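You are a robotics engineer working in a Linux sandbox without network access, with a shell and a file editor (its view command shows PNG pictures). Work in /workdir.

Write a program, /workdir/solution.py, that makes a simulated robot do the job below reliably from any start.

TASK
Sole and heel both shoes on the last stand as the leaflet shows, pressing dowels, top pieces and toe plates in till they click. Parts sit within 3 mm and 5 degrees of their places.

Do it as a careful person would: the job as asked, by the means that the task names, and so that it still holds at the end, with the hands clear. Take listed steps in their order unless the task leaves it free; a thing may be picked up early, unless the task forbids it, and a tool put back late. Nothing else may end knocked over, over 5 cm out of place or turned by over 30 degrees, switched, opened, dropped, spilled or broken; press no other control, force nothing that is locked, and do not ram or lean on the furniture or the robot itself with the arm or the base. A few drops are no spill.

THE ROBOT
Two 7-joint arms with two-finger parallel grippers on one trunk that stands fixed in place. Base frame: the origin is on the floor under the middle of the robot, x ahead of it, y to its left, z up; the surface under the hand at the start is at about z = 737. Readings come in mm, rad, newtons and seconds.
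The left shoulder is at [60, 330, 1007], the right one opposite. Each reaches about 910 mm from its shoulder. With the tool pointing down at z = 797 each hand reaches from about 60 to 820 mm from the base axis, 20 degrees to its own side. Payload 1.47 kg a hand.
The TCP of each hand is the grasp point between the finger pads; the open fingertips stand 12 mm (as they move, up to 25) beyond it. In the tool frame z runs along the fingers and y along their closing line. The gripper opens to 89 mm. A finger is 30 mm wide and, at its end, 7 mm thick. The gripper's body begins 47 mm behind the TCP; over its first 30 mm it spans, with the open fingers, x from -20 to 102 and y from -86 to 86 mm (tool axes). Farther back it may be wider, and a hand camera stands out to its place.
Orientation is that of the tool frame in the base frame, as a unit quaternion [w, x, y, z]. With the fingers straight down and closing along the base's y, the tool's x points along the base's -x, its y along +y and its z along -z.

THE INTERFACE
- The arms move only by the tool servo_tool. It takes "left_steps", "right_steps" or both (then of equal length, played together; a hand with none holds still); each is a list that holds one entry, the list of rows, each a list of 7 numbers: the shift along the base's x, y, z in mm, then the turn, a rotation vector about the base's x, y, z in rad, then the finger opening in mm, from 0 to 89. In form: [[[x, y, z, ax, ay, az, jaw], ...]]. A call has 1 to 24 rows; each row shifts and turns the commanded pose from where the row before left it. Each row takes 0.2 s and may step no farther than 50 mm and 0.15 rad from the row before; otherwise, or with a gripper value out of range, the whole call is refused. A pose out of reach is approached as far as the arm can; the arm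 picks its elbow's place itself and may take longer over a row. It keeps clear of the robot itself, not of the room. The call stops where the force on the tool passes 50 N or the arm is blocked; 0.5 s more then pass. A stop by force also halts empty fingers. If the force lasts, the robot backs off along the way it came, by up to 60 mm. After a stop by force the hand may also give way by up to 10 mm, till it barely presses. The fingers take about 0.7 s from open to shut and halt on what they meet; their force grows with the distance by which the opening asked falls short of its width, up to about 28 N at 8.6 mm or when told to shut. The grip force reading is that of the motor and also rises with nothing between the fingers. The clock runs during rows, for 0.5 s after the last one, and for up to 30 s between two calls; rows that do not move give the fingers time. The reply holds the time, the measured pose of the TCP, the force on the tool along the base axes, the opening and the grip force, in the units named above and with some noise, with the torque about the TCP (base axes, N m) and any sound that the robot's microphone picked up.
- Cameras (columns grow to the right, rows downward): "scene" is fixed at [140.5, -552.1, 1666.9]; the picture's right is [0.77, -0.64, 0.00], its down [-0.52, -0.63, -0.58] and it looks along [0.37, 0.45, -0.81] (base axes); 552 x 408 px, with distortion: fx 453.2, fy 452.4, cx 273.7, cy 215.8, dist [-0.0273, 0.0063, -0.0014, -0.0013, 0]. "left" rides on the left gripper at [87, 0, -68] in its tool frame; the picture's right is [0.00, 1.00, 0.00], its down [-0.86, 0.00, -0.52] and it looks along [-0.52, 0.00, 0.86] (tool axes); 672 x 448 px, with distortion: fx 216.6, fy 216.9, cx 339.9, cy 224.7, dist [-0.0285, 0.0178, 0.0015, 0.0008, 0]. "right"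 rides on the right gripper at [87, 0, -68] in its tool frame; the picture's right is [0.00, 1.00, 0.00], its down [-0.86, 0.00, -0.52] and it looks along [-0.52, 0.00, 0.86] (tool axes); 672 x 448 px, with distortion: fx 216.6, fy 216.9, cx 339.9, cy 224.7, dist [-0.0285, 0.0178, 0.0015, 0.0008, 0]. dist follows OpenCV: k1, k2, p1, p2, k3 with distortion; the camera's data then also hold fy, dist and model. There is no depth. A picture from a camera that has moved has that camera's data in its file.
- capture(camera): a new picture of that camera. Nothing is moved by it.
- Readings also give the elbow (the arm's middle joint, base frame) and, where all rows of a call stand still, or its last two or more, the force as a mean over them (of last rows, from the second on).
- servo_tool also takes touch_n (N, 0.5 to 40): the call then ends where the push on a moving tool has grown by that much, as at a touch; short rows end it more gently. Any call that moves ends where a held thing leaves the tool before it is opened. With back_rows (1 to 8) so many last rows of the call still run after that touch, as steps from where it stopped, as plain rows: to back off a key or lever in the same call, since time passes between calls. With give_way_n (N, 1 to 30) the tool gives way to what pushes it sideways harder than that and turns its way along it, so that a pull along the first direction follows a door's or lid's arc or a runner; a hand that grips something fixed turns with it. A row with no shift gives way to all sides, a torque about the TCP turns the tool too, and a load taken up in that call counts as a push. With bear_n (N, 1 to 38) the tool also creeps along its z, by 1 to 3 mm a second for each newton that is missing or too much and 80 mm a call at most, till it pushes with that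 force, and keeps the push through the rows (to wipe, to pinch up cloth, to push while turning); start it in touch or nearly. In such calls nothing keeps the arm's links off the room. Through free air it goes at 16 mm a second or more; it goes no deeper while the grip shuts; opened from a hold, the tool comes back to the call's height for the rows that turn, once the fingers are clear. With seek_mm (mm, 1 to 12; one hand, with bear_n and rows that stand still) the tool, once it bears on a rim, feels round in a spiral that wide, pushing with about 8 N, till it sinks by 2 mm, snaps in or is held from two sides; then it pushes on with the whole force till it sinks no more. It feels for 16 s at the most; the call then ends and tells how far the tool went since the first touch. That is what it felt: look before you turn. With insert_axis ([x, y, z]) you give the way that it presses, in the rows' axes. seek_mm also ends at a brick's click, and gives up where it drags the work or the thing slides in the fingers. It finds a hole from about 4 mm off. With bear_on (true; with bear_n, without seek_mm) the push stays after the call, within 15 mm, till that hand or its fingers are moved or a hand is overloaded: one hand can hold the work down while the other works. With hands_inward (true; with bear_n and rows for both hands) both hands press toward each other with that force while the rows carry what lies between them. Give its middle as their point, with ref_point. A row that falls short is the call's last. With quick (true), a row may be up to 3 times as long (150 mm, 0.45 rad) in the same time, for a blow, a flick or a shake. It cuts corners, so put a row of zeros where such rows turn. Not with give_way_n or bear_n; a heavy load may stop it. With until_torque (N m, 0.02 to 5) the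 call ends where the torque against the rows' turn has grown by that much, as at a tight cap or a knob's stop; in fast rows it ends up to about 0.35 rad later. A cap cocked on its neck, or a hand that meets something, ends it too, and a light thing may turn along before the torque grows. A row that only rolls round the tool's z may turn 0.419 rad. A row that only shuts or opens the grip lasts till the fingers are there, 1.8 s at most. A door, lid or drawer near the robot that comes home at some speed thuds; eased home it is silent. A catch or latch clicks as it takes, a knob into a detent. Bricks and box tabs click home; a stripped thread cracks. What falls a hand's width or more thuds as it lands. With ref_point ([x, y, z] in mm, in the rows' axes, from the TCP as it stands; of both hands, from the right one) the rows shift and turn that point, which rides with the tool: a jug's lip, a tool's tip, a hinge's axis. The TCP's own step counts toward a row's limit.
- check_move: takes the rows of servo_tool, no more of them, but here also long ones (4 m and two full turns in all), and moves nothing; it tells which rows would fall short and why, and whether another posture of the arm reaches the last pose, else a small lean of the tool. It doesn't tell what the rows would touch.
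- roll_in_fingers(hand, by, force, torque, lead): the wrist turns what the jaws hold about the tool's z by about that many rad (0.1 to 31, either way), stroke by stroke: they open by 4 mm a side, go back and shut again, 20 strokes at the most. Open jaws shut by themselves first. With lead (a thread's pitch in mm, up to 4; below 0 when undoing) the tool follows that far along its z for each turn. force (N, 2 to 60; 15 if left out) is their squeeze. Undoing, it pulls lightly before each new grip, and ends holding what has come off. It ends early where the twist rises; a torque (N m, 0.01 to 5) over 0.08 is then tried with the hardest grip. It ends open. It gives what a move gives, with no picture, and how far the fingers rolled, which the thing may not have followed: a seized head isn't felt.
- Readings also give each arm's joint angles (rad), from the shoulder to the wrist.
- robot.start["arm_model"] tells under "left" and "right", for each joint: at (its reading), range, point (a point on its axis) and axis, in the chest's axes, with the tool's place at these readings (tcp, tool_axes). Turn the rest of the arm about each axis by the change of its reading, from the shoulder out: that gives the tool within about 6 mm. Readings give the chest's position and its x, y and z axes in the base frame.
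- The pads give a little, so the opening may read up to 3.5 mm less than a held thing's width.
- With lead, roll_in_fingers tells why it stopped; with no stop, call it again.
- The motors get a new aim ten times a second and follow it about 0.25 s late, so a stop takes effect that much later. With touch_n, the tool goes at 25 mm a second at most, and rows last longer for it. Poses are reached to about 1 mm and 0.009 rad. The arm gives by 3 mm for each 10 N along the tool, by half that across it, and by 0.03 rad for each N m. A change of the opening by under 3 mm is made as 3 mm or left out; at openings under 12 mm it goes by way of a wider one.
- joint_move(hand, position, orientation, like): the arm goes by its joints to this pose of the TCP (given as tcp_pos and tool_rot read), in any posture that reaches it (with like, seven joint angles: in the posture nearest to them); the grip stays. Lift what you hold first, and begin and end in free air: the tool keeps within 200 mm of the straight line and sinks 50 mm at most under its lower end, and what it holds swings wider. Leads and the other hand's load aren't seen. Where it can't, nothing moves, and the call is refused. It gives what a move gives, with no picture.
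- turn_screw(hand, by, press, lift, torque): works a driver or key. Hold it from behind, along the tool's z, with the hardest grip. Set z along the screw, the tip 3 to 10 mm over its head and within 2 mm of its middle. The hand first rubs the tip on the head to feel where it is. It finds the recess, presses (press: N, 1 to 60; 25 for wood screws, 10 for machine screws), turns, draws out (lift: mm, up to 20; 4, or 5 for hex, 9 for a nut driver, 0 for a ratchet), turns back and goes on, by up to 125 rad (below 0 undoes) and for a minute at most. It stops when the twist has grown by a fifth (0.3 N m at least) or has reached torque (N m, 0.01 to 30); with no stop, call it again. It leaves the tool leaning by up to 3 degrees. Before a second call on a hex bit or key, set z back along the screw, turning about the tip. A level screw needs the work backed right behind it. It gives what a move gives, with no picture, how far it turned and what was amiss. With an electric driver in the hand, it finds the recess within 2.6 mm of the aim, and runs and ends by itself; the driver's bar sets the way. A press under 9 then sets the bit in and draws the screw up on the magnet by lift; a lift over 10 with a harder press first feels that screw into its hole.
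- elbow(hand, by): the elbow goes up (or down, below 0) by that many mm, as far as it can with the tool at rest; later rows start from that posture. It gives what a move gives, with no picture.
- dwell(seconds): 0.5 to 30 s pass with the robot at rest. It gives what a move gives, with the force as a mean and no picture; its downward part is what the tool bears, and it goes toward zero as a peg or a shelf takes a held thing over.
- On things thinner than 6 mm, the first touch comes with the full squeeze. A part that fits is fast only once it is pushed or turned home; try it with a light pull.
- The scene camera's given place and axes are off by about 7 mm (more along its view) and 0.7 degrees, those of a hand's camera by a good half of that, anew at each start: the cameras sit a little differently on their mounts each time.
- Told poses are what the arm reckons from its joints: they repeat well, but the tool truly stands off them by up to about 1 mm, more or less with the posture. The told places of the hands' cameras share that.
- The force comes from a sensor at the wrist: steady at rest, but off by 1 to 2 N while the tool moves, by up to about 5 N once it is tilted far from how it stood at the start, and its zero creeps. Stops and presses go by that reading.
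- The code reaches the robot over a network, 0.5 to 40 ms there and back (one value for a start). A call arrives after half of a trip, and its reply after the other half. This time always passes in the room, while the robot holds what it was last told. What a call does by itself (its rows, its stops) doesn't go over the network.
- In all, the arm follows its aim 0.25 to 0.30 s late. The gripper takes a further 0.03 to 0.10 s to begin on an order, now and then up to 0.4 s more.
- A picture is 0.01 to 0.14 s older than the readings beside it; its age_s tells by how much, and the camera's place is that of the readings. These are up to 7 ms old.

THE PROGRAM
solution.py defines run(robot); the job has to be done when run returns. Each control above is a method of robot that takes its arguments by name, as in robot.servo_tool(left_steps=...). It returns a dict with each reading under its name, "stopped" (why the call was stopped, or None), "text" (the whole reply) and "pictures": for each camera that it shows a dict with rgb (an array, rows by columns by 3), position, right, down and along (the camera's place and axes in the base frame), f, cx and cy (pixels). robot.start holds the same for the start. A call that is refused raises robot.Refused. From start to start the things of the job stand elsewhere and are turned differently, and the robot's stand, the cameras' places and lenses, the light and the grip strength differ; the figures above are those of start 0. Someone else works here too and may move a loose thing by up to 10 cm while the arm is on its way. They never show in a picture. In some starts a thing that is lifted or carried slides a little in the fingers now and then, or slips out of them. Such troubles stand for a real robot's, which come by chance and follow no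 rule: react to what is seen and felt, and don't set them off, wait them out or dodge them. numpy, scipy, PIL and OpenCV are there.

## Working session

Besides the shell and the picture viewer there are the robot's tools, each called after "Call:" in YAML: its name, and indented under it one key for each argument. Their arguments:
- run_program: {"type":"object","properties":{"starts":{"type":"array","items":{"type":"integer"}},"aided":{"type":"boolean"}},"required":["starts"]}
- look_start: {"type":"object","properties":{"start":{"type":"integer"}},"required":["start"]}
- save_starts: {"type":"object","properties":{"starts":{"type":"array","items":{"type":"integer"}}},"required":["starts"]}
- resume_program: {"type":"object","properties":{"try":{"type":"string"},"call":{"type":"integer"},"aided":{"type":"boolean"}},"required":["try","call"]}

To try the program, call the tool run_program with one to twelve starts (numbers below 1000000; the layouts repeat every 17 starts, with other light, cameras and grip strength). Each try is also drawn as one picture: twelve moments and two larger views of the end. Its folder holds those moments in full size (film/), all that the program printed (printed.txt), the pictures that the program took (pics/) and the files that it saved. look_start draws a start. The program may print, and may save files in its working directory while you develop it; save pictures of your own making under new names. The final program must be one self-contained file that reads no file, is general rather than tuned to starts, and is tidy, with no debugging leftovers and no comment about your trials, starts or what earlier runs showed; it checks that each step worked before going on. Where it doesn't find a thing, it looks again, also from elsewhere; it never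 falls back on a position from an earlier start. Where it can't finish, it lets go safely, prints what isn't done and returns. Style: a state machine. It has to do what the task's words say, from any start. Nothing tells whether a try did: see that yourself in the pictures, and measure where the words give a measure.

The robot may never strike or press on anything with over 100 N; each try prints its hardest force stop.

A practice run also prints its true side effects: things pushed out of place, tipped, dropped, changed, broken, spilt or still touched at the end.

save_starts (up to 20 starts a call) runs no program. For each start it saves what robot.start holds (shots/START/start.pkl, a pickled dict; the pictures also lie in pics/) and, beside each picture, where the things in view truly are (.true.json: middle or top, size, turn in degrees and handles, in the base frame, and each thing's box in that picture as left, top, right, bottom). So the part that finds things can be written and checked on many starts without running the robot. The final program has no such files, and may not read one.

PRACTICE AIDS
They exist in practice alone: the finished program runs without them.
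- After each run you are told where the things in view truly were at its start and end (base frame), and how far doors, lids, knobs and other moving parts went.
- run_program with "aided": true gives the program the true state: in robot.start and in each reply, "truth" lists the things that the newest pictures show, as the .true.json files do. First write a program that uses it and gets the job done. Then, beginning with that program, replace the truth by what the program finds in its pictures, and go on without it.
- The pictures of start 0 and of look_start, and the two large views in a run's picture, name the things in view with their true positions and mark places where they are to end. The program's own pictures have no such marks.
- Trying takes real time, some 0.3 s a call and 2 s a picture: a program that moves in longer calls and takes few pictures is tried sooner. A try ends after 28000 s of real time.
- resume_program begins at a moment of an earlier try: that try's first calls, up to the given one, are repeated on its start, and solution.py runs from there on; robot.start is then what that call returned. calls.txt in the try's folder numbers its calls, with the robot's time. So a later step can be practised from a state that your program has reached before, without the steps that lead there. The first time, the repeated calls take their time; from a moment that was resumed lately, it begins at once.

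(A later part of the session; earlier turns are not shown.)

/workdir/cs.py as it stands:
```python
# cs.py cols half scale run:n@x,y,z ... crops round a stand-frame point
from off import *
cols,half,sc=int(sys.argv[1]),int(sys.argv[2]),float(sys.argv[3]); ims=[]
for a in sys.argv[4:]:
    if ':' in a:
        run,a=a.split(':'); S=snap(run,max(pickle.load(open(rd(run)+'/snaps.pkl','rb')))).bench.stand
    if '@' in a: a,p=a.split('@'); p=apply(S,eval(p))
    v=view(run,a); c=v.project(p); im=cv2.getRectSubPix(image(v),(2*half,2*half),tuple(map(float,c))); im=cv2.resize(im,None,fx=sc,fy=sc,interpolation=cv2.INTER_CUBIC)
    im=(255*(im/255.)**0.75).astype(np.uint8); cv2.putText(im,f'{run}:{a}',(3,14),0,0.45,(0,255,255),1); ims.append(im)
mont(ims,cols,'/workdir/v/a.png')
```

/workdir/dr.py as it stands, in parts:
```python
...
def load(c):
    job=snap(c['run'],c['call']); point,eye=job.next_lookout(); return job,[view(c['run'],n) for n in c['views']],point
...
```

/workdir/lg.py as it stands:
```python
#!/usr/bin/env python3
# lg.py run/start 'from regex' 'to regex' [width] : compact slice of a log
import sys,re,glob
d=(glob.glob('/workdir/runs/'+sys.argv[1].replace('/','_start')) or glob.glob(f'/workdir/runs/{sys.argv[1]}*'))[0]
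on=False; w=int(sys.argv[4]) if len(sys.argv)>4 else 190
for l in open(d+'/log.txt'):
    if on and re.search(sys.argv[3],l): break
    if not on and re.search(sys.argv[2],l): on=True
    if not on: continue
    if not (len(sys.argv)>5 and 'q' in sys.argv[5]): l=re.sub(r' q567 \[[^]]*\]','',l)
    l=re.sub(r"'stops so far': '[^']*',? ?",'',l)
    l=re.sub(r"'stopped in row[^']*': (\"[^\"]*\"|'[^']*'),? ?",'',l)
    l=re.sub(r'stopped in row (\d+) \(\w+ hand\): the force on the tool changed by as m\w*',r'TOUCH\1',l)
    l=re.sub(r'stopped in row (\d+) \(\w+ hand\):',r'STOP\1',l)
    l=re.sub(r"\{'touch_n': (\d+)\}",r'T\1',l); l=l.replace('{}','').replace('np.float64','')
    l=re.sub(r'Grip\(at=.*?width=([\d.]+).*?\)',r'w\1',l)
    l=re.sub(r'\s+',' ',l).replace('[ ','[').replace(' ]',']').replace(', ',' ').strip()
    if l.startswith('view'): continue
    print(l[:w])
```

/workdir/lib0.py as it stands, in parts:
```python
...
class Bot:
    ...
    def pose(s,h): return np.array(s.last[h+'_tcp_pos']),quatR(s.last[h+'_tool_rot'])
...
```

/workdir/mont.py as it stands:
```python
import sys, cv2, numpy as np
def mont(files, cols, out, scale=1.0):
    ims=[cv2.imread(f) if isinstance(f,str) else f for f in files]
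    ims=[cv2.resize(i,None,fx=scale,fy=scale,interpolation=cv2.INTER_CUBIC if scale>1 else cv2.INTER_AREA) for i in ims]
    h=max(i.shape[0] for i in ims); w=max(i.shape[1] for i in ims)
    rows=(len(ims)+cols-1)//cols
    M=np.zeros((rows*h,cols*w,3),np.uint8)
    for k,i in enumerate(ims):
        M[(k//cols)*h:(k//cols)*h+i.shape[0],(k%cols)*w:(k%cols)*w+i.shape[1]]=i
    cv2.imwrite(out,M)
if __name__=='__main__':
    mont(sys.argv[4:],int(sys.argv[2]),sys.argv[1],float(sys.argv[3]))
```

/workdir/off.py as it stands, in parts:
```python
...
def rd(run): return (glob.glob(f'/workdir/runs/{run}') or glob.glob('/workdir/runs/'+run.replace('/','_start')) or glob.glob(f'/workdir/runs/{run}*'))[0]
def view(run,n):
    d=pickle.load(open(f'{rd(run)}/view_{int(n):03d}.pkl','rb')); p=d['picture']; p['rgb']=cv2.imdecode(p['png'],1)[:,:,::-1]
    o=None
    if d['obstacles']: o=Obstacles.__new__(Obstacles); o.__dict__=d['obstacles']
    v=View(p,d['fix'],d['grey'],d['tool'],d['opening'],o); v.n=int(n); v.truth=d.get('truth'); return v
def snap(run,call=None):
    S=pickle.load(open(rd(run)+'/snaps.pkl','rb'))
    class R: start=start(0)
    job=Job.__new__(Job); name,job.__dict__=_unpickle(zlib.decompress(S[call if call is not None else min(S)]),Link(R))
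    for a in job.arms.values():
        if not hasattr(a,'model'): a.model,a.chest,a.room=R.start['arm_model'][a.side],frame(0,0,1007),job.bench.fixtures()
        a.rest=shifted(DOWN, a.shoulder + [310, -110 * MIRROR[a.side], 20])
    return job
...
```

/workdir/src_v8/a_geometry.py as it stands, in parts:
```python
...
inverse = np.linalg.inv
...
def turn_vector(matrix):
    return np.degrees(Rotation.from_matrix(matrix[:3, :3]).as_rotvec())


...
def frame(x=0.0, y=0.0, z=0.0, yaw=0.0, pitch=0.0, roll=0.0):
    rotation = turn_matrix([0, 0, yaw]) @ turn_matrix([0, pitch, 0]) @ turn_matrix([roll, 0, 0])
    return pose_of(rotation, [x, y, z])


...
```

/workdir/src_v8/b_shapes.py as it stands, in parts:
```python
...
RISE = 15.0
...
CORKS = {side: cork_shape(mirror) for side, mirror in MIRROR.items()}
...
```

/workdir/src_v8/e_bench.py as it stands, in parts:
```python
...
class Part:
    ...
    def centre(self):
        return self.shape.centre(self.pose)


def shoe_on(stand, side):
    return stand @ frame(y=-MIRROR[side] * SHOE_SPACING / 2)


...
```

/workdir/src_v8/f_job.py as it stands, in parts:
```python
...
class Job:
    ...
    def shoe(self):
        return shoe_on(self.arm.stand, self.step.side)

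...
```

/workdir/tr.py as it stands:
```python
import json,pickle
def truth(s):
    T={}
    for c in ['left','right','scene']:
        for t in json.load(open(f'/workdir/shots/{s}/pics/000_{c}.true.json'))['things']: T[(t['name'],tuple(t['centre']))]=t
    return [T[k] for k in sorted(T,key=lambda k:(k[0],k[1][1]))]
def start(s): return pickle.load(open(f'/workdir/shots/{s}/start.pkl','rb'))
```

```bash
cd /workdir && for s in 38 49 50; do echo "-- $s"; ./lg.py 043/$s 'grasp \[3\]' 'press \[3\]' 130 | grep -v "^==" ; done; python3 cs.py 4 80 3 043/37:29@162,-63,35 043/38:29 043/49:29 043/50:29 043/37:30@162,-63,15 043/38:30 043/49:30 043/50:30
```

```text
-- 38
#118 t226 r 6 [0.55 0.78 -18.14] j75 T5 -> [484.3 -390.1 777.0] F [0.4 -0.1 -0.4] o 75.3 g 0.0 E4/18/354
#119 t228 r 5 [0. 0. 0.] j50 -> [484.5 -390.3 777.6] F [0.0 -0.1 1.0] o 62.0 g 28.3 E4/18/353
#120 t229 r 5 [0.57 -0.52 30.77] j50 -> [484.7 -390.5 808.2] F [0.1 -0.1 -0.2] o 62.0 g 27.8 E3/12/356
#121 t235 r 24 [81.8 304.44 105.66] j50 -> [566.2 -86.2 913.8] F [0.2 -0.2 0.0] o 61.6 g 27.7 E1/3/511
fit cork filler v[29] q0.22 s0.64 [404.05 -87.24 897.7] yaw 1.5 tilt 0.1 d [0.01 0. -0.02] [-0.01 -0. -0.17]
fit cork filler v[29] q0.86 s0.69 [404.08 -88.64 891.34] yaw 2.1 tilt 0.2 d [-0.01 0.09 -5.65] [-0.12 0.09 0.35]
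fit cork filler v[29] q0.87 s0.69 [404.09 -88.84 891.18] yaw 2.1 tilt 0.2 d [-0.01 0.07 -3.72] [-0.13 0.05 0.42]
fit cork filler v[29] q0.87 s0.69 [404.09 -88.85 891.12] yaw 2.1 tilt 0.3 d [-0. 0.04 -1.77] [-0.22 0.05 0.41]
fit cork filler v[29] q0.94 s0.67 [404.09 -82.96 898.06] yaw 1.1 tilt 2.9 d [0. 3.21 -2.7] [2.67 1.14 -0.61]
fit cork filler v[29] q0.93 s0.67 [403.95 -84.76 896.36] yaw 1.5 tilt 2.3 d [-0.12 2.57 -0.52] [2.13 0.82 -0.18]
fit cork filler v[29] q0.93 s0.67 [403.97 -84.45 896.65] yaw 1.5 tilt 2.4 d [-0.25 7.67 -1.37] [2.23 0.88 -0.26]
fit cork filler v[29] q0.94 s0.69 [404.11 -83.04 896.63] yaw 1.9 tilt 0.5 d [0.18 0.19 -0.33] [-0.18 0.42 0.18]
>>> slid [-0.01 0.07 -6.72] [0.06 -0.13 -0.41]
fit shoes v[29] q0.82 s0.69 [404.49 -88.41 862.68] yaw 1.9 tilt 0.1 d [0.09 -0.44 0.24] [0.09 -0.11 0.13]
#123 t236 r 3 [0.17 -0.39 -6.41] j50 T6 -> [566.9 -86.8 906.8] F [0.2 0.2 0.1] o 61.6 g 28.1 E1/3/507
#124 t238 r 3 [-0.25 0.16 0.37] j50 T6 -> [567.1 -86.5 907.9] F [0.5 0.5 0.0] o 61.6 g 27.8 E1/3/510
#125 t239 r 3 [-0.37 -0.02 -0.29] j50 T6 -> [566.4 -86.4 907.2] F [0.1 0.2 -0.1] o 61.6 g 28.0 E1/3/507
#126 t241 r 8 [0. 0. -7.5] j50 T4 -> [566.6 -86.6 900.3] F [0.4 -0.2 0.0] o 61.6 g 27.5 E1/3/505
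>>> short cork filler -0.6
#127 t243 r 7 [0. 0. 0.] j75 -> [566.5 -86.6 900.2] F [0.6 0.2 0.0] o 75.3 g 0.1 E1/3/505
#128 t245 r 4 [0. 0. 20.6] j75 -> [566.3 -86.6 920.4] F [0.5 0.0 -0.2] o 75.3 g 0.1 E1/3/510
fit cork filler v[30] q0.70 s1.00 [403.86 -86.22 875.75] yaw 2.3 tilt 0.5 d [-0.64 3.3 -1.43] [0.28 -0.17 0.38]
fit shoes v[30] q0.94 s0.81 [404.2 -88.33 862.66] yaw 1.9 tilt 0.2 d [-0.19 -0.28 0.18] [0.18 -0.09 0.17]
>>> seen 0.7 [-0.35 3.11 -1.36] [0.19 -0.19 0.33]
-- 49
#131 t234 r 6 [0.23 0.85 -18.05] j75 T5 -> [469.8 -260.7 773.6] F [0.3 0.0 0.0] o 74.8 g 0.0 E3/14/339
#132 t235 r 3 [-0.15 0.23 0.21] j75 T5 -> [469.8 -260.7 773.6] F [0.5 -0.1 0.2] o 74.8 g 0.0 E3/14/339
#133 t236 r 3 [-0.15 0.23 0.21] j75 T5 -> [469.7 -259.7 774.3] F [0.3 0.0 -0.2] o 74.8 g 0.0 E3/15/341
#134 t238 r 3 [-0.09 -0.37 -0.21] j75 T5 -> [469.3 -260.2 774.2] F [0.2 0.2 0.2] o 74.8 g 0.0 E3/14/339
#135 t240 r 5 [0. 0. 0.] j50 -> [469.5 -260.1 774.8] F [0.5 0.0 1.8] o 62.0 g 27.9 E3/14/339
#136 t241 r 5 [-0.06 0.21 30.86] j50 -> [469.0 -260.5 804.9] F [0.3 0.2 -0.2] o 62.0 g 27.6 E2/8/341
#137 t247 r 24 [68.93 293.18 106.43] j50 -> [537.8 32.7 911.6] F [0.3 -0.1 0.1] o 61.6 g 27.8 E2/7/545
fit cork filler v[29] q0.23 s0.63 [375.92 37.58 894.99] yaw -0.7 tilt 0.3 d [0. -0.02 -0.] [-0. -0.02 -0.26]
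fit cork filler v[29] q0.71 s0.67 [375.87 36.79 890.39] yaw -0.4 tilt 0.8 d [-0.03 0.06 -3.63] [1.06 -0.02 0.04]
fit cork filler v[29] q0.69 s0.67 [375.88 36.91 890.39] yaw -0.5 tilt 0.7 d [-0.03 0.04 -1.58] [0.88 -0.03 -0.01]
fit cork filler v[29] q0.75 s0.66 [375.87 36.47 890.09] yaw -0.3 tilt 1.1 d [-0.03 0.01 0.06] [1.29 -0.01 0.13]
fit cork filler v[29] q0.82 s0.65 [376.08 41.78 894.44] yaw -1.4 tilt 3.5 d [0.12 2.56 -1.87] [3.73 0.39 -0.89]
fit cork filler v[29] q0.82 s0.66 [375.9 39.14 892.28] yaw -0.7 tilt 2.9 d [-0.03 1.64 -0.03] [3.12 0.06 -0.26]
fit cork filler v[29] q0.83 s0.66 [375.93 39.61 892.59] yaw -0.9 tilt 3.0 d [0.06 6.78 -0.87] [3.27 0.1 -0.38]
fit cork filler v[29] q0.83 s0.68 [376.03 41.44 892.9] yaw -0.5 tilt 0.2 d [0.06 -0.61 0.07] [0.38 -0.07 -0.07]
>>> slid [-0.03 0.01 -4.94] [-0. 1.29 -0.12]
fit shoes v[29] q0.79 s0.70 [375.84 35.83 860.2] yaw -0.1 tilt 0.0 d [-0.16 -0.19 0.16] [-0.01 0. 0.1]
#139 t248 r 4 [-0.03 0.41 -8.51] j50 T6 -> [538.1 33.2 902.4] F [0.4 0.0 -0.1] o 61.6 g 28.2 E2/7/546
#140 t250 r 3 [-0.17 -0.06 0.35] j50 T6 -> [538.2 33.1 903.1] F [0.1 0.2 0.1] o 61.6 g 27.3 E3/8/546
#141 t252 r 8 [0. 0. -7.5] j50 T4 -> [538.0 33.2 897.1] F [0.2 -0.2 2.2] o 61.6 g 28.1 E2/7/544
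>>> short cork filler 0.6
#142 t254 r 7 [0. 0. 0.] j75 -> [538.0 33.1 896.0] F [0.4 -0.2 0.2] o 74.8 g 0.0 E2/7/544
#143 t256 r 4 [0. 0. 20.6] j75 -> [537.8 33.1 916.7] F [0.4 0.0 -0.2] o 74.8 g 0.0 E2/7/549
fit cork filler v[30] q0.71 s1.00 [375.1 35.89 872.87] yaw 0.5 tilt 0.4 d [-0.73 1.75 -1.54] [0.3 -0.28 0.6]
fit shoes v[30] q0.93 s0.79 [375.48 35.8 860.4] yaw -0.1 tilt 0.1 d [-0.52 -0.15 0.51] [0.01 -0.08 0.15]
>>> seen 0.71 [-0.36 1.67 -1.98] [0.27 -0.19 0.56]
-- 50
#112 t223 r 6 [0.67 0.58 -17.88] j75 T5 -> [445.8 -446.3 778.7] F [0.0 -0.4 0.2] o 75.3 g 0.1 E2/11/329
#113 t225 r 5 [0. 0. 0.] j50 -> [445.9 -446.3 778.9] F [0.4 -0.1 0.7] o 61.7 g 27.3 E2/11/329
#114 t227 r 5 [-0.1 0.31 30.14] j50 -> [445.5 -446.5 809.0] F [-0.1 -0.1 0.1] o 61.7 g 27.7 E1/5/332
#115 t232 r 24 [61.51 301.45 106.02] j50 -> [506.1 -145.5 914.6] F [0.1 -0.6 0.0] o 61.7 g 27.5 E-1/3/436
fit cork filler v[29] q0.23 s0.65 [344.03 -140.61 898.82] yaw -0.7 tilt 0.4 d [0.01 0.03 -0.04] [-0.03 -0. -0.25]
fit cork filler v[29] q0.30 s0.65 [344.04 -140.45 897.34] yaw -0.8 tilt 0.3 d [0.01 -0.01 -0.46] [-0.1 -0.02 -0.32]
fit cork filler v[29] q0.75 s0.70 [344.01 -142. 891.35] yaw -0.2 tilt 0.2 d [-0.01 0.09 -4.63] [-0.23 0.05 0.27]
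fit cork filler v[29] q0.74 s0.70 [344.01 -142.03 891.27] yaw -0.2 tilt 0.2 d [-0.01 0.06 -2.71] [-0.28 0.04 0.27]
fit cork filler v[29] q0.87 s0.67 [344.24 -134.89 900.1] yaw -1.3 tilt 3.6 d [0.09 4.13 -2.34] [2.99 1.22 -0.9]
fit cork filler v[29] q0.87 s0.67 [344.01 -137.44 898.06] yaw -0.7 tilt 2.7 d [-0.06 3.17 -0.6] [2.04 0.97 -0.29]
fit cork filler v[29] q0.72 s0.62 [343.98 -147.93 898.17] yaw 1.3 tilt 12.6 d [-0.06 3.85 -0.89] [12.16 0.89 1.68]
fit cork filler v[29] q0.89 s0.69 [344.21 -134.97 898.86] yaw -0.7 tilt 0.9 d [0.1 0.82 -0.31] [-0.28 0.81 -0.18]
>>> slid [0.14 5.84 -2.26] [0.8 -0.29 0.19]
fit shoes v[29] q0.87 s0.64 [344.43 -141.11 864.79] yaw -0.4 tilt 0.1 d [-0.51 0.03 0.59] [-0.11 0.09 0.17]
#117 t234 r 4 [-0.3 -5.38 -10.48] j50 T6 -> [506.9 -150.8 904.0] F [0.1 -0.2 0.3] o 61.7 g 28.0 E-1/4/429
#118 t235 r 3 [-0.44 0.06 0.17] j50 T6 -> [505.7 -150.5 904.2] F [0.2 -0.3 0.1] o 61.7 g 27.4 E-1/4/428
#119 t236 r 3 [0.28 -0.12 0.05] j50 T6 -> [506.4 -151.1 904.8] F [0.2 -0.3 0.2] o 61.7 g 27.8 E-1/4/427
#120 t238 r 3 [-0.14 0.24 -0.31] j50 T6 -> [506.3 -151.0 904.3] F [0.3 -0.5 0.1] o 61.7 g 27.8 E-1/4/427
#121 t240 r 8 [0. 0. -7.5] j50 T4 -> [506.8 -151.2 900.7] F [-0.1 -0.6 0.6] o 61.7 g 28.4 E-1/4/426 TOUCH8
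>>> short cork filler 2.9
#122 t242 r 7 [0. 0. 0.] j75 -> [506.8 -151.2 900.6] F [0.1 -0.5 0.2] o 74.7 g 0.0 E-1/4/426
#123 t244 r 4 [0. 0. 20.6] j75 -> [506.3 -151.1 921.2] F [0.2 -0.4 -0.1] o 74.7 g 0.1 E-1/3/433
fit cork filler v[30] q0.86 s1.00 [344.38 -140.74 880.79] yaw -0.5 tilt 0.1 d [-0.08 0.07 1.2] [0.03 -0.07 -0.1]
fit shoes v[30] q0.90 s0.75 [344.8 -140.84 864.61] yaw -0.4 tilt 0.1 d [-0.14 0.25 0.46] [-0.1 0.07 0.15]
>>> seen 0.86 [-0.43 -0.11 1.3] [0.03 -0.04 -0.07]
```

View /workdir/v/a.png

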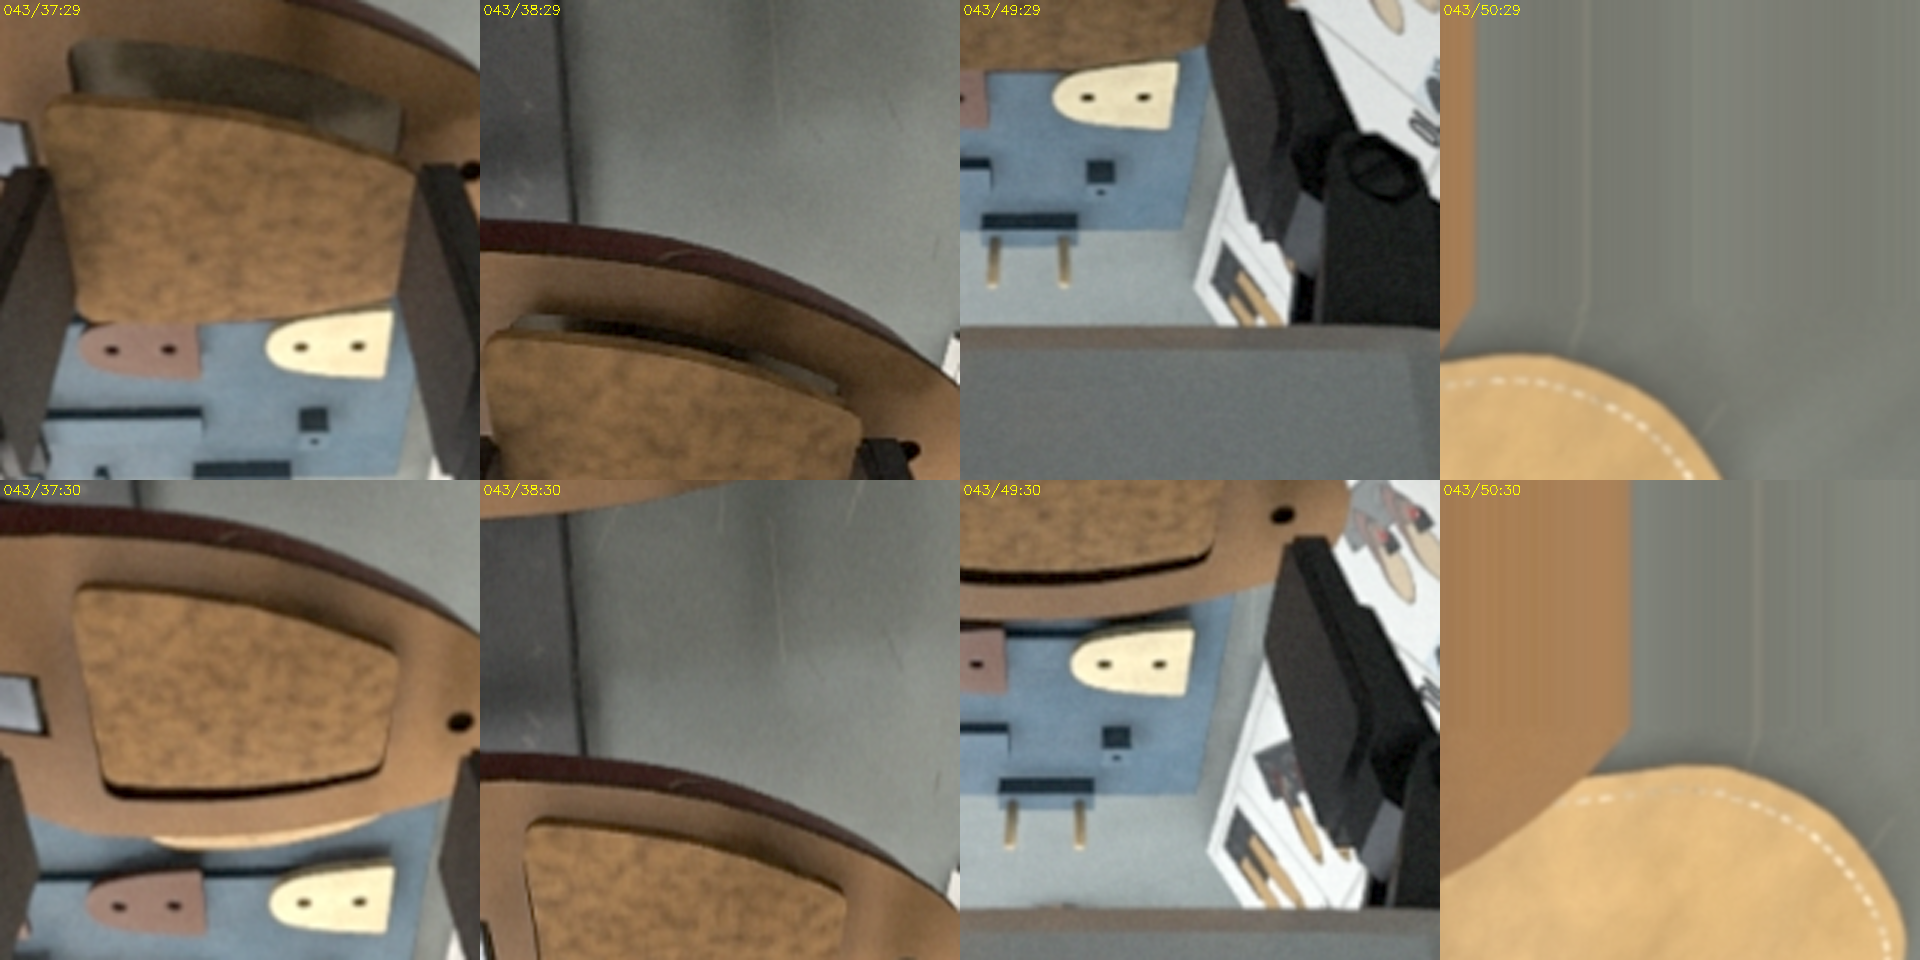

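```bash
cd /workdir && for r in 031 032 033 034 039 043; do ./sm.py $r -a 260 2>/dev/null | awk '/^#/{s=$2} /slid|rubbed/{print s, $0}' | sed -E 's/#[0-9]+: \|//; s/HOLD[^|]*\|//g; s/tight \|//g; s/seen ([0-9.]+) (\[[^]]*\]) \[[^]]*\]/\1\2/g' | cut -c1-170; done
```

```text
034_start17   1 shank L  slid [0.1 -0.0 -1.1] [0.2 0.5 -0.4] | sh 3.3 | 0.95[-1.2 -0.7 -0.9] | before -0.3
034_start17   8 sole L  slid [0.6 -0.6 0.0] [-1.2 0.3 -0.0] | sh 2.0 | 0.95[-0.2 -0.0 0.2] | before 0.6
034_start17   19 toe plate L   slid [0.9 0.0 -1.2] [-1.3 -2.9 0.9] | seek 12.4 | sh 2.0 | 0.93[0.2 0.6 3.1] | before 2.3 | pressed 1 26 -0.1
034_start18   0 shank R  slid [0.0 -0.1 -0.7] [0.3 -1.7 -1.2] | sh 2.9 | 0.96[0.0 -0.0 -0.2] | before -0.8
034_start18   9 sole R   wiggle 8.8 | sh 8.5 | 0.95[-0.2 1.9 0.0] | before 5.5 | rubbed 5.1 | 0.58[-0.8 1.5 -1.3] | before 5.5 | rubbed 4.4 | 0.62[0.8 1.1 -0.6] | before 
034_start18   10 dark lift R  slid [-0.0 -0.7 -0.2] [4.6 1.7 4.3] | Setback: the dark lift sits badly in the fingers | slid [0.1 0.1 -2.9] [0.2 -0.0 0.0] | sh 0.5 | 0.88[
034_start18   13 pale lift R  slid [0.2 1.3 -0.7] [-0.0 -0.0 0.0] | sh 0.6 | 0.94[0.0 0.8 0.7] | before 0.3
034_start22   3 cork filler R  slid [0.2 5.3 -2.4] [2.8 0.8 -1.3] | sh 4.3 | 0.84[-0.0 1.9 3.5] | before -0.2
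034_start22   8 sole L   slid [0.3 0.1 -0.7] [0.5 2.3 0.7] | sh 2.9 | 0.76[-0.0 -0.1 0.1] | before 0.7
034_start22   12 pale lift L  slid [-0.4 0.1 -2.6] [0.3 -0.2 -0.7] | sh 1.1 | 0.93[0.0 0.0 0.7] | before 0.5
034_start24   0 shank R  slid [-1.1 -0.1 0.0] [0.2 0.1 -1.3] | sh 3.8 | 0.94[-0.5 -0.1 -0.9] | before -0.7
034_start24   2 cork filler L  slid [0.1 0.0 -1.2] [-0.9 0.2 -0.2] | sh 4.6 | 0.85[0.4 0.1 -0.8] | before -0.4
034_start25   8 sole L   slid [0.8 -0.4 -1.4] [-1.0 -0.3 -0.2] | sh 1.1 | 0.95[-0.1 0.6 0.2] | before 5.6 | rubbed 5.1 | 0.95[-0.3 0.7 -0.1] | before 5.8 | rubbed 5.2 | s
034_start27   3 cork filler R   slid [0.5 -0.0 0.7] [0.1 -2.7 1.1] | sh 4.0 | 0.89[0.9 -0.6 -0.0] | before -0.7
034_start27   9 sole R  slid [-0.2 -0.5 -0.4] [-0.6 0.3 -0.0] | sh 0.3 | 0.93[0.0 0.1 0.0] | before 0.3
034_start27   17 top piece R  slid [0.4 -2.4 -2.1] [-1.4 -0.5 0.5] | sh 1.2 | 0.84[0.4 -0.1 1.4] | before 3.4 | pressed 0 48 2.2 | 0.7[-0.2 0.1 1.3] | before 2.6 | presse
034_start28   3 cork filler R  slid [0.0 1.4 -1.7] [2.3 0.7 -0.5] | sh 3.7 | 0.86[0.3 2.1 3.5] | before -0.2
034_start30   1 shank L  sh 4.2 | 0.88[-3.7 -0.4 2.3] | before 2.4 | rubbed -0.2
034_start30   13 pale lift R  slid [-0.0 0.5 -1.4] [-0.5 0.2 0.3] | sh 0.5 | 0.94[0.0 0.3 0.4] | before -0.0
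034_start30   19 toe plate L  slid [-0.1 -1.1 -0.6] [-0.7 -0.1 0.0] | sh 2.4 | 0.94[-0.0 0.8 2.9] | before 1.6 | pressed 1 26 0.4
034_start31   0 shank R  SEARCH | slid [-0.8 -0.0 -0.5] [0.4 0.9 -1.4] | sh 3.5 | 0.96[-0.5 -0.3 -0.5] | before -0.2
034_start31   1 shank L  slid [-0.8 0.0 -0.1] [0.3 0.7 -0.9] | sh 4.7 | 0.96[-1.2 0.1 -0.9] | before -0.0
034_start31   3 cork filler R  slid [0.1 0.0 -1.8] [0.5 0.0 0.0] | sh 3.8 | 0.93[0.7 -0.4 0.9] | before 0.0
034_start31   8 sole L  slid [-0.0 -0.5 -0.0] [-0.5 0.1 -0.0] | sh 0.2 | 0.96[-0.1 -1.0 -0.0] | before 0.6
034_start31   12 pale lift L  slid [-0.1 0.2 -1.6] [0.4 -0.0 0.2] | sh 0.6 | 0.92[0.5 -0.3 0.6] | before 0.4
034_start31   13 pale lift R  slid [0.1 -0.0 -3.2] [0.2 -0.0 0.1] | sh 0.4 | 0.94[-0.0 0.5 0.5] | before 0.2
034_start31   17 top piece R  slid [-0.2 -2.3 -1.4] [-1.3 0.0 0.6] | sh -0.8 | 0.95[-0.4 0.3 1.0] | before 1.1 | pressed 1 26 -0.6
034_start31   19 toe plate L   Setback: the hand has met something |  Setback: the toe plate is not where it was | SEARCH |  SEARCH | slid [0.4 -0.0 -1.0] [-0.2 -0.
039_start19   2 cork filler L  slid [-0.0 0.5 -2.1] [0.4 -0.1 -0.1] | sh 2.9 | 0.91[0.1 0.1 -0.9] | before -0.2
039_start19   17 top piece R  slid [0.2 -2.7 -3.7] [-1.4 -0.1 0.3] | sh 0.4 | 0.84[1.0 -1.5 1.0] | before 3.3 | pressed 0 48 2.5 | 0.91[-0.4 0.7 2.5] | before 3.1 | press
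039_start20   0 shank R  SEARCH | slid [-0.7 -0.1 -0.6] [0.1 1.5 -0.9] | sh 3.6 | 0.95[-1.2 -0.3 -1.1] | before -0.3
039_start20   1 shank L  slid [-0.6 -0.0 -0.5] [0.2 -0.9 -0.5] | sh 3.9 | 0.92[-1.1 -0.3 -1.0] | before -0.2
039_start20   8 sole L  slid [0.0 -0.7 0.0] [-1.0 0.1 -0.0] | sh 0.6 | 0.92[-0.2 -0.7 0.2] | before 0.3
039_start20   12 pale lift L  slid [-0.5 1.0 -0.9] [2.6 1.1 0.1] | sh -0.1 | 0.9[0.6 -0.5 0.6] | before -0.0
039_start20   18 toe plate R   slid [-0.0 -1.1 -0.2] [-1.5 0.0 -0.4] | drawn 3.0 | sh 3.0 | 0.95[-0.0 -0.2 3.5] | before 1.6 | pressed 1 26 0.4
039_start21   11 dark lift L   slid [-0.0 0.5 -1.5] [1.2 0.4 0.2] | sh -0.6 | 0.85[-0.3 0.0 -0.7] | before 0.4
039_start26   3 cork filler R  slid [0.1 0.7 -0.6] [0.9 0.2 -0.3] | sh 4.6 | 0.93[-0.4 -0.3 0.7] | before -0.3
039_start29   17 top piece R  slid [0.0 2.5 -3.3] [2.1 -0.0 -0.2] | sh 0.9 | 0.7[0.5 0.7 1.3] | before 3.5 | pressed 1 26 -0.6
039_start32   0 shank R  slid [-0.3 -0.0 -1.1] [0.2 1.4 0.1] | sh 3.3 | 0.96[-0.9 -0.3 -1.7] | before -0.9
039_start33   0 shank R  slid [-1.4 0.0 -0.2] [0.0 0.2 -0.3] | sh 5.1 | 0.95[-1.1 0.1 -1.2] | before 0.4
039_start33   3 cork filler R  slid [-0.0 -1.3 -1.1] [3.2 0.7 -1.5] | sh 5.3 | 0.84[-0.5 -0.4 0.9] | before 0.3
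039_start33   9 sole R  slid [0.3 0.7 0.3] [1.3 -0.0 -0.0] | sh 1.8 | 0.93[0.2 -0.3 -0.0] | before 0.9
039_start33   13 pale lift R  slid [-0.2 0.0 -4.1] [-0.5 0.1 0.0] | sh -0.2 | 0.94[0.1 0.2 0.3] | before 0.7
039_start33   14 dark lift R  slid [-0.3 0.0 -1.1] [-0.4 0.3 0.2] | sh -0.3 | 0.93[0.4 -0.1 -0.6] | before 0.3
039_start34   1 shank L  slid [-0.5 -0.0 -0.6] [0.4 0.5 -1.7] | sh 3.6 | 0.96[0.2 -0.2 0.9] | before 0.1
039_start34   8 sole L  slid [1.2 -0.3 -0.9] [-0.4 2.2 0.7] | sh 1.6 | 0.93[-0.4 -0.4 0.1] | before 0.6
039_start35   0 shank R  slid [1.0 -0. -0.7] [0.2 -2.7 0.8] | sh 3.4 | 0.93[-0.7 -0.3 -1.0] | before -0.5
039_start40   3 cork filler R   slid [-0.0 0.4 -0.9] [-0.3 0.1 0.7] | sh 3.3 | 0.92[0.9 -0.5 0.4] | before -0.8
039_start40   14 dark lift R  slid [-0.5 -0.1 -0.1] [-0.2 -0.2 0.4] | sh 0.6 | 0.91[-0.0 0.8 0.1] | before -0.1
039_start40   15 dark lift L   slid [-0.4 -0.3 -0.9] [-0.7 -0.0 -0.0] | sh 0.4 | 0.89[-0.2 0.3 0.3] | before 0.2
039_start40   16 top piece L  slid [0.2 -2.5 -3.0] [2.8 0.5 -0.2] | sh 0.0 | 0.72[-0.5 -1.1 2.5] | before 3.4 | pressed 0 48 2.7 | 0.76[0.0 -0.3 1.6] | before 2.6 | press
039_start45   17 top piece R   slid [-0.0 1.9 -2.0] [0.2 -0.2 -1.6] | sh 1.3 | 0.81[0. 0.1 0.7] | before 1.1 | pressed 1 38 -1.5
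039_start45   18 toe plate R  slid [-0.2 -0.5 -0.5] [-1.1 0.1 0.4] | sh 2.4 | 0.92[-0.2 -0.1 2.4] | before 1.5 | pressed 1 38 -0.0
043_start36   0 shank R  slid [-0.0 -0.0 -0.5] [-0.1 -0.7 1.1] | sh 4.0 | 0.96[-0.6 -0.1 -0.5] | before -0.1
043_start36   1 shank L  slid [-0.0 -0.0 1.8] [-0.1 0.0 0.6] | sh 5.0 | 0.95[-1.2 -0.1 -1.0] | before -0.3
043_start37   3 cork filler R  sh 5.2 | 0.61[-0.2 2.1 -0.0] | before 3.1 | rubbed 2.4 | 0.72[-2.3 1.0 -1.9] | before 2.8 | rubbed 1.6 | 0.55[-1.3 2.8 1.1] | before 3.1 | 
043_start37   9 sole R  sh 2.5 | 0.94[0.0 0.7 2.1] | before 2.5 | rubbed 0.5
043_start37   18 toe plate R  slid [-0.0 0. -1.2] [0. 0.3 0.1] | drawn 1.8 | sh 1.8 | 0.93[0.2 0.6 1.3] | before 1.4 | pressed 1 38 0.0
043_start38   3 cork filler R  slid [-0.0 0.0 -6.7] [0.0 -0.1 -0.4] | sh -0.6 | 0.7[-0.3 3.1 -1.3] | before 3.4 | rubbed 2.8 | 0.53[-1.1 5.2 0.6] | before 3.5 | rubbed 2.
043_start38   14 dark lift R  slid [0.0 5.2 -3.7] [0.1 0.1 -0.3] | sh 0.3 | 0.9[-0.0 0.4 0.4] | before 0.7
043_start41   1 shank L  slid [-1.9 -0.1 -0.3] [0.0 -1.5 1.1] | sh 4.6 | 0.96[-1.4 0.4 -1.0] | before -0.1
043_start41   3 cork filler R  slid [0.0 -0.0 -1.2] [0.0 -0.4 0.1] | sh 3.5 | 0.82[-0.5 -0.1 0.7] | before -0.5
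043_start41   8 sole L     slid [0.5 1.3 -5.2] [1.5 -4.4 -1.7] | sh 0.6 | 0.94[-0.5 0.5 -0.1] | before 0.8
043_start41   14 dark lift R  slid [-0.0 -0.0 -2.7] [0.0 0.3 -0.3] | sh 0.9 | 0.91[-0.0 -0.2 0.3] | before 0.6
043_start42   1 shank L  slid [-0.0 -0.0 -0.7] [-0.1 -0.8 0.5] | sh 3.5 | 0.96[-1.5 -0.2 -1.3] | before -0.1
043_start43   2 cork filler L  slid [0.0 -0.0 -1.5] [-0.0 0.0 -0.0] | sh 3.6 | 0.79[0.7 0.9 1.2] | before -0.7
043_start43   8 sole L  slid [3.9 -0.5 -1.3] [-0.0 -1.5 -0.4] | sh -0.0 | 0.96[0.2 0.3 0.1] | before 0.5
043_start43   10 dark lift R  slid [0.4 0.3 -2.1] [0.4 4.7 -0.7] | sh 0.4 | 0.89[0.4 0.3 -0.1] | before 0.1
043_start44   19 toe plate L   SEARCH | slid [0.0 0.0 -2.3] [0.1 -0.0 -0.3] | sh 1.0 | 0.93[0.3 0.2 2.5] | before 1.6 | pressed 1 38 -0.2
043_start46   2 cork filler L  slid [0.0 0.0 -1.3] [-0.0 0.4 0.1] | sh 4.3 | 0.89[0.3 0.8 -1.1] | before -0.3
043_start46   19 toe plate L  slid [-0.0 -0.0 -2.0] [0.0 -0.2 0.1] | sh 0.9 | 0.91[0.5 0.2 1.8] | before 1.3 | pressed 1 38 -0.1
043_start47   18 toe plate R  slid [-0.0 -0.0 -2.8] [-0.0 0.0 0.0] | sh 1.6 | 0.95[0.0 -0.4 2.1] | before 1.4 | pressed 1 38 0.0
043_start47   19 toe plate L  slid [-0.0 0.0 -1.3] [-0.0 0.5 0.2] | drawn 1.2 | sh 1.2 | 0.89[1.1 -0.3 2.6] | before 1.5 | pressed 1 26 0.0
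043_start48   0 shank R  slid [-0. -0.0 -0.8] [-0.1 -0.3 1.0] | sh 3.9 | 0.96[-1.2 -0.0 -0.6] | before -0.0
043_start48   1 shank L  slid [0. -0.0 -1.5] [-0.1 0.0 0.8] | sh 2.2 | 0.92[-0.8 0.2 -0.4] | before -0.4
043_start48   3 cork filler R  slid [0.0 0. -1.4] [-0. -0.4 -0.0] | sh 3.4 | 0.92[0.8 -0.5 1.0] | before -0.4
043_start49   3 cork filler R   slid [-0.0 0.0 -4.9] [-0. 1.2 -0.1] | sh 0.6 | 0.71[-0.3 1.6 -1.9] | before 3.2 | rubbed 2.5 | 0.63[-0.8 5.7 1.8] | before 3.1 | rubbed 1.
043_start49   19 toe plate L  slid [0.0 0.0 -1.6] [-0. 0.4 -0.1] | sh 1.6 | 0.91[0.3 -0.6 2.3] | before 1.5 | pressed 1 26 0.3
043_start50   0 shank R  slid [0.0 -0.0 -0.9] [-0.1 -0.5 1.0] | sh 3.0 | 0.96[-0.8 -0.1 -0.9] | before -0.4
043_start50   3 cork filler R  slid [0.1 5.8 -2.2] [0.8 -0.2 0.1] | sh 2.9 | 0.86[-0.4 -0.1 1.3] | before -0.4
043_start50   8 sole L   slid [-0.0 -0.1 0.0] [-0.3 0.0 0.6] | sh 1.1 | 0.95[-0.0 0.1 0.2] | before 0.4
043_start50   15 dark lift L   sh -0.1 | 0.81[0.2 -0.5 0.1] | before 0.5
```

```bash
cd /workdir && cat > t68.py <<'E'
from off import *
for run,ns in (('043/37',(30,31,32)),('043/38',(30,31,32)),('043/49',(30,31,32)),('043/50',(30,)),('043/47',(30,))):
    job=snap(run,max(pickle.load(open(rd(run)+'/snaps.pkl','rb')))); shoe=shoe_on(job.arms['right'].stand,'right'); T=shoe@frame(z=RISE); sh=CORKS['right']
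    for n in ns:
        v=view(run,n); out=[]
        for x,y in ((0,0),(4,0),(-4,0),(0,4),(0,-4)):
            s=rawfit(sh,[v],T@frame(x,y,2*bool(x or y)),[3,3,1,3,3,4],5)
            out.append(f'{s.quality:.2f} {(sh.centre(s.pose)-sh.centre(T)).round(1)} {turn_vector(s.pose@inverse(T)).round(0)}')
        say(run,n,' | '.join(out).replace('  ',' '))
E
python3 t68.py
```

```text
043/37 30 0.92 [0. 1.2 0.9] [ 7. 0. -1.] | 0.94 [0. 1.7 1.6] [ 7. 0. -1.] | 0.94 [-0.  1.7 1.6] [ 7. 0. -1.] | 0.92 [-0.2 3.7 2.1] [ 4. -1. 0.] | 0.62 [ 1.2 -7.2 3.1] [-4. -1. -1.]
043/37 31 0.86 [-1.4 1.9 1.4] [ 8. 1. -1.] | 0.90 [-1.4 2.4 2.2] [ 8. 1. -1.] | 0.89 [-1.4 2.4 2.2] [ 8. 1. -1.] | 0.92 [-1.6 4.2 2.5] [ 5. -1. -0.] | 0.65 [-0.5 -6.3 3.4] [-5. -5. 3.]
043/37 32 0.90 [-1.1 1.5 1.5] [ 8. 0. -1.] | 0.92 [-1.1 1.9 2.1] [ 8. 0. -1.] | 0.92 [-1.1 1.9 2.2] [ 8. 1. -1.] | 0.92 [-1.4 3.7 2.4] [ 4. -1. -0.] | 0.66 [-0. -7.5 3.1] [-4. -4. 3.]
043/38 30 0.93 [0.4 2.9 1.3] [ 8. 0. -1.] | 0.95 [0.4 3.4 2. ] [ 9. 0. -2.] | 0.95 [0.4 3.4 1.9] [ 9. -0. -2.] | 0.96 [0.2 5. 2. ] [ 5. -1. -1.] | 0.66 [ 0.4 -7.3 2.4] [-7. -3. 2.]
043/38 31 0.84 [-1.2 3.7 1.2] [ 8. 1. -1.] | 0.58 [-0.8 3.4 3.4] [ 1. -2. 1.] | 0.88 [-1.3 4.4 1.9] [ 9. 0. -1.] | 0.93 [-1.4 6.1 2.1] [ 5. -1. -0.] | 0.71 [-1. -7.8 2.5] [-5. -3. 2.]
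043/38 32 0.84 [-1.2 3.3 1.3] [ 8. 0. -2.] | 0.87 [-1.2 3.8 2. ] [ 9. 0. -2.] | 0.87 [-1.2 3.8 1.9] [ 9. -0. -2.] | 0.93 [-1.3 5.6 2.2] [ 5. -1. -1.] | 0.66 [-0.8 -7.  2.8] [-6. -3. 2.]
043/49 30 0.90 [-0.1 1.7 1.2] [ 8. -1. -0.] | 0.93 [-0.  2.2 1.9] [ 8. -1. -1.] | 0.93 [-0.  2.2 1.9] [ 8. -1. -0.] | 0.93 [-0.1 4.  1.9] [ 4. -1. 0.] | 0.59 [-0.  0.9 1.7] [ 2. -1. 1.]
043/49 31 0.87 [-1.2 1.7 1.3] [ 8. -0. -1.] | 0.72 [-0.4 3.2 3.2] [ 9. -0. 0.] | 0.92 [-1.3 2.3 2.1] [ 8. -1. -1.] | 0.92 [-1.3 4.  2.2] [ 4. -1. 0.] | 0.92 [-1.3 2.2 2. ] [ 8. -1. -1.]
043/49 32 0.91 [-1.2 2.5 1.3] [ 4. -2. -0.] | 0.91 [-1.2 3.1 2.1] [ 4. -1. -0.] | 0.90 [-1.1 1.5 2.1] [ 8. -1. -1.] | 0.91 [-1.2 3.2 2.3] [ 4. -1. -1.] | 0.89 [-1.1 1.3 1.9] [ 8. -1. -1.]
043/50 30 0.86 [-0.6 -0.1 1.2] [ 0. -0. 0.] | 0.89 [-0.6 0.3 1.9] [ 0. -0. 0.] | 0.90 [-0.6 0.2 1.9] [ 0. -0. 0.] | 0.88 [-0.7 1.3 1.9] [-2. -1. 0.] | 0.90 [-0.6 0.1 1.8] [ 0. -0. 0.]
043/47 30 0.95 [0.6 0.5 1.1] [-2. -0. 0.] | 0.96 [0.6 0.9 1.7] [-2. -0. 0.] | 0.95 [ 0.7 -0.4 1.8] [ 1. 0. -0.] | 0.96 [0.6 1. 1.8] [-2. -0. 0.] | 0.96 [ 0.8 -0.5 1.7] [ 1. 1. -0.]
```

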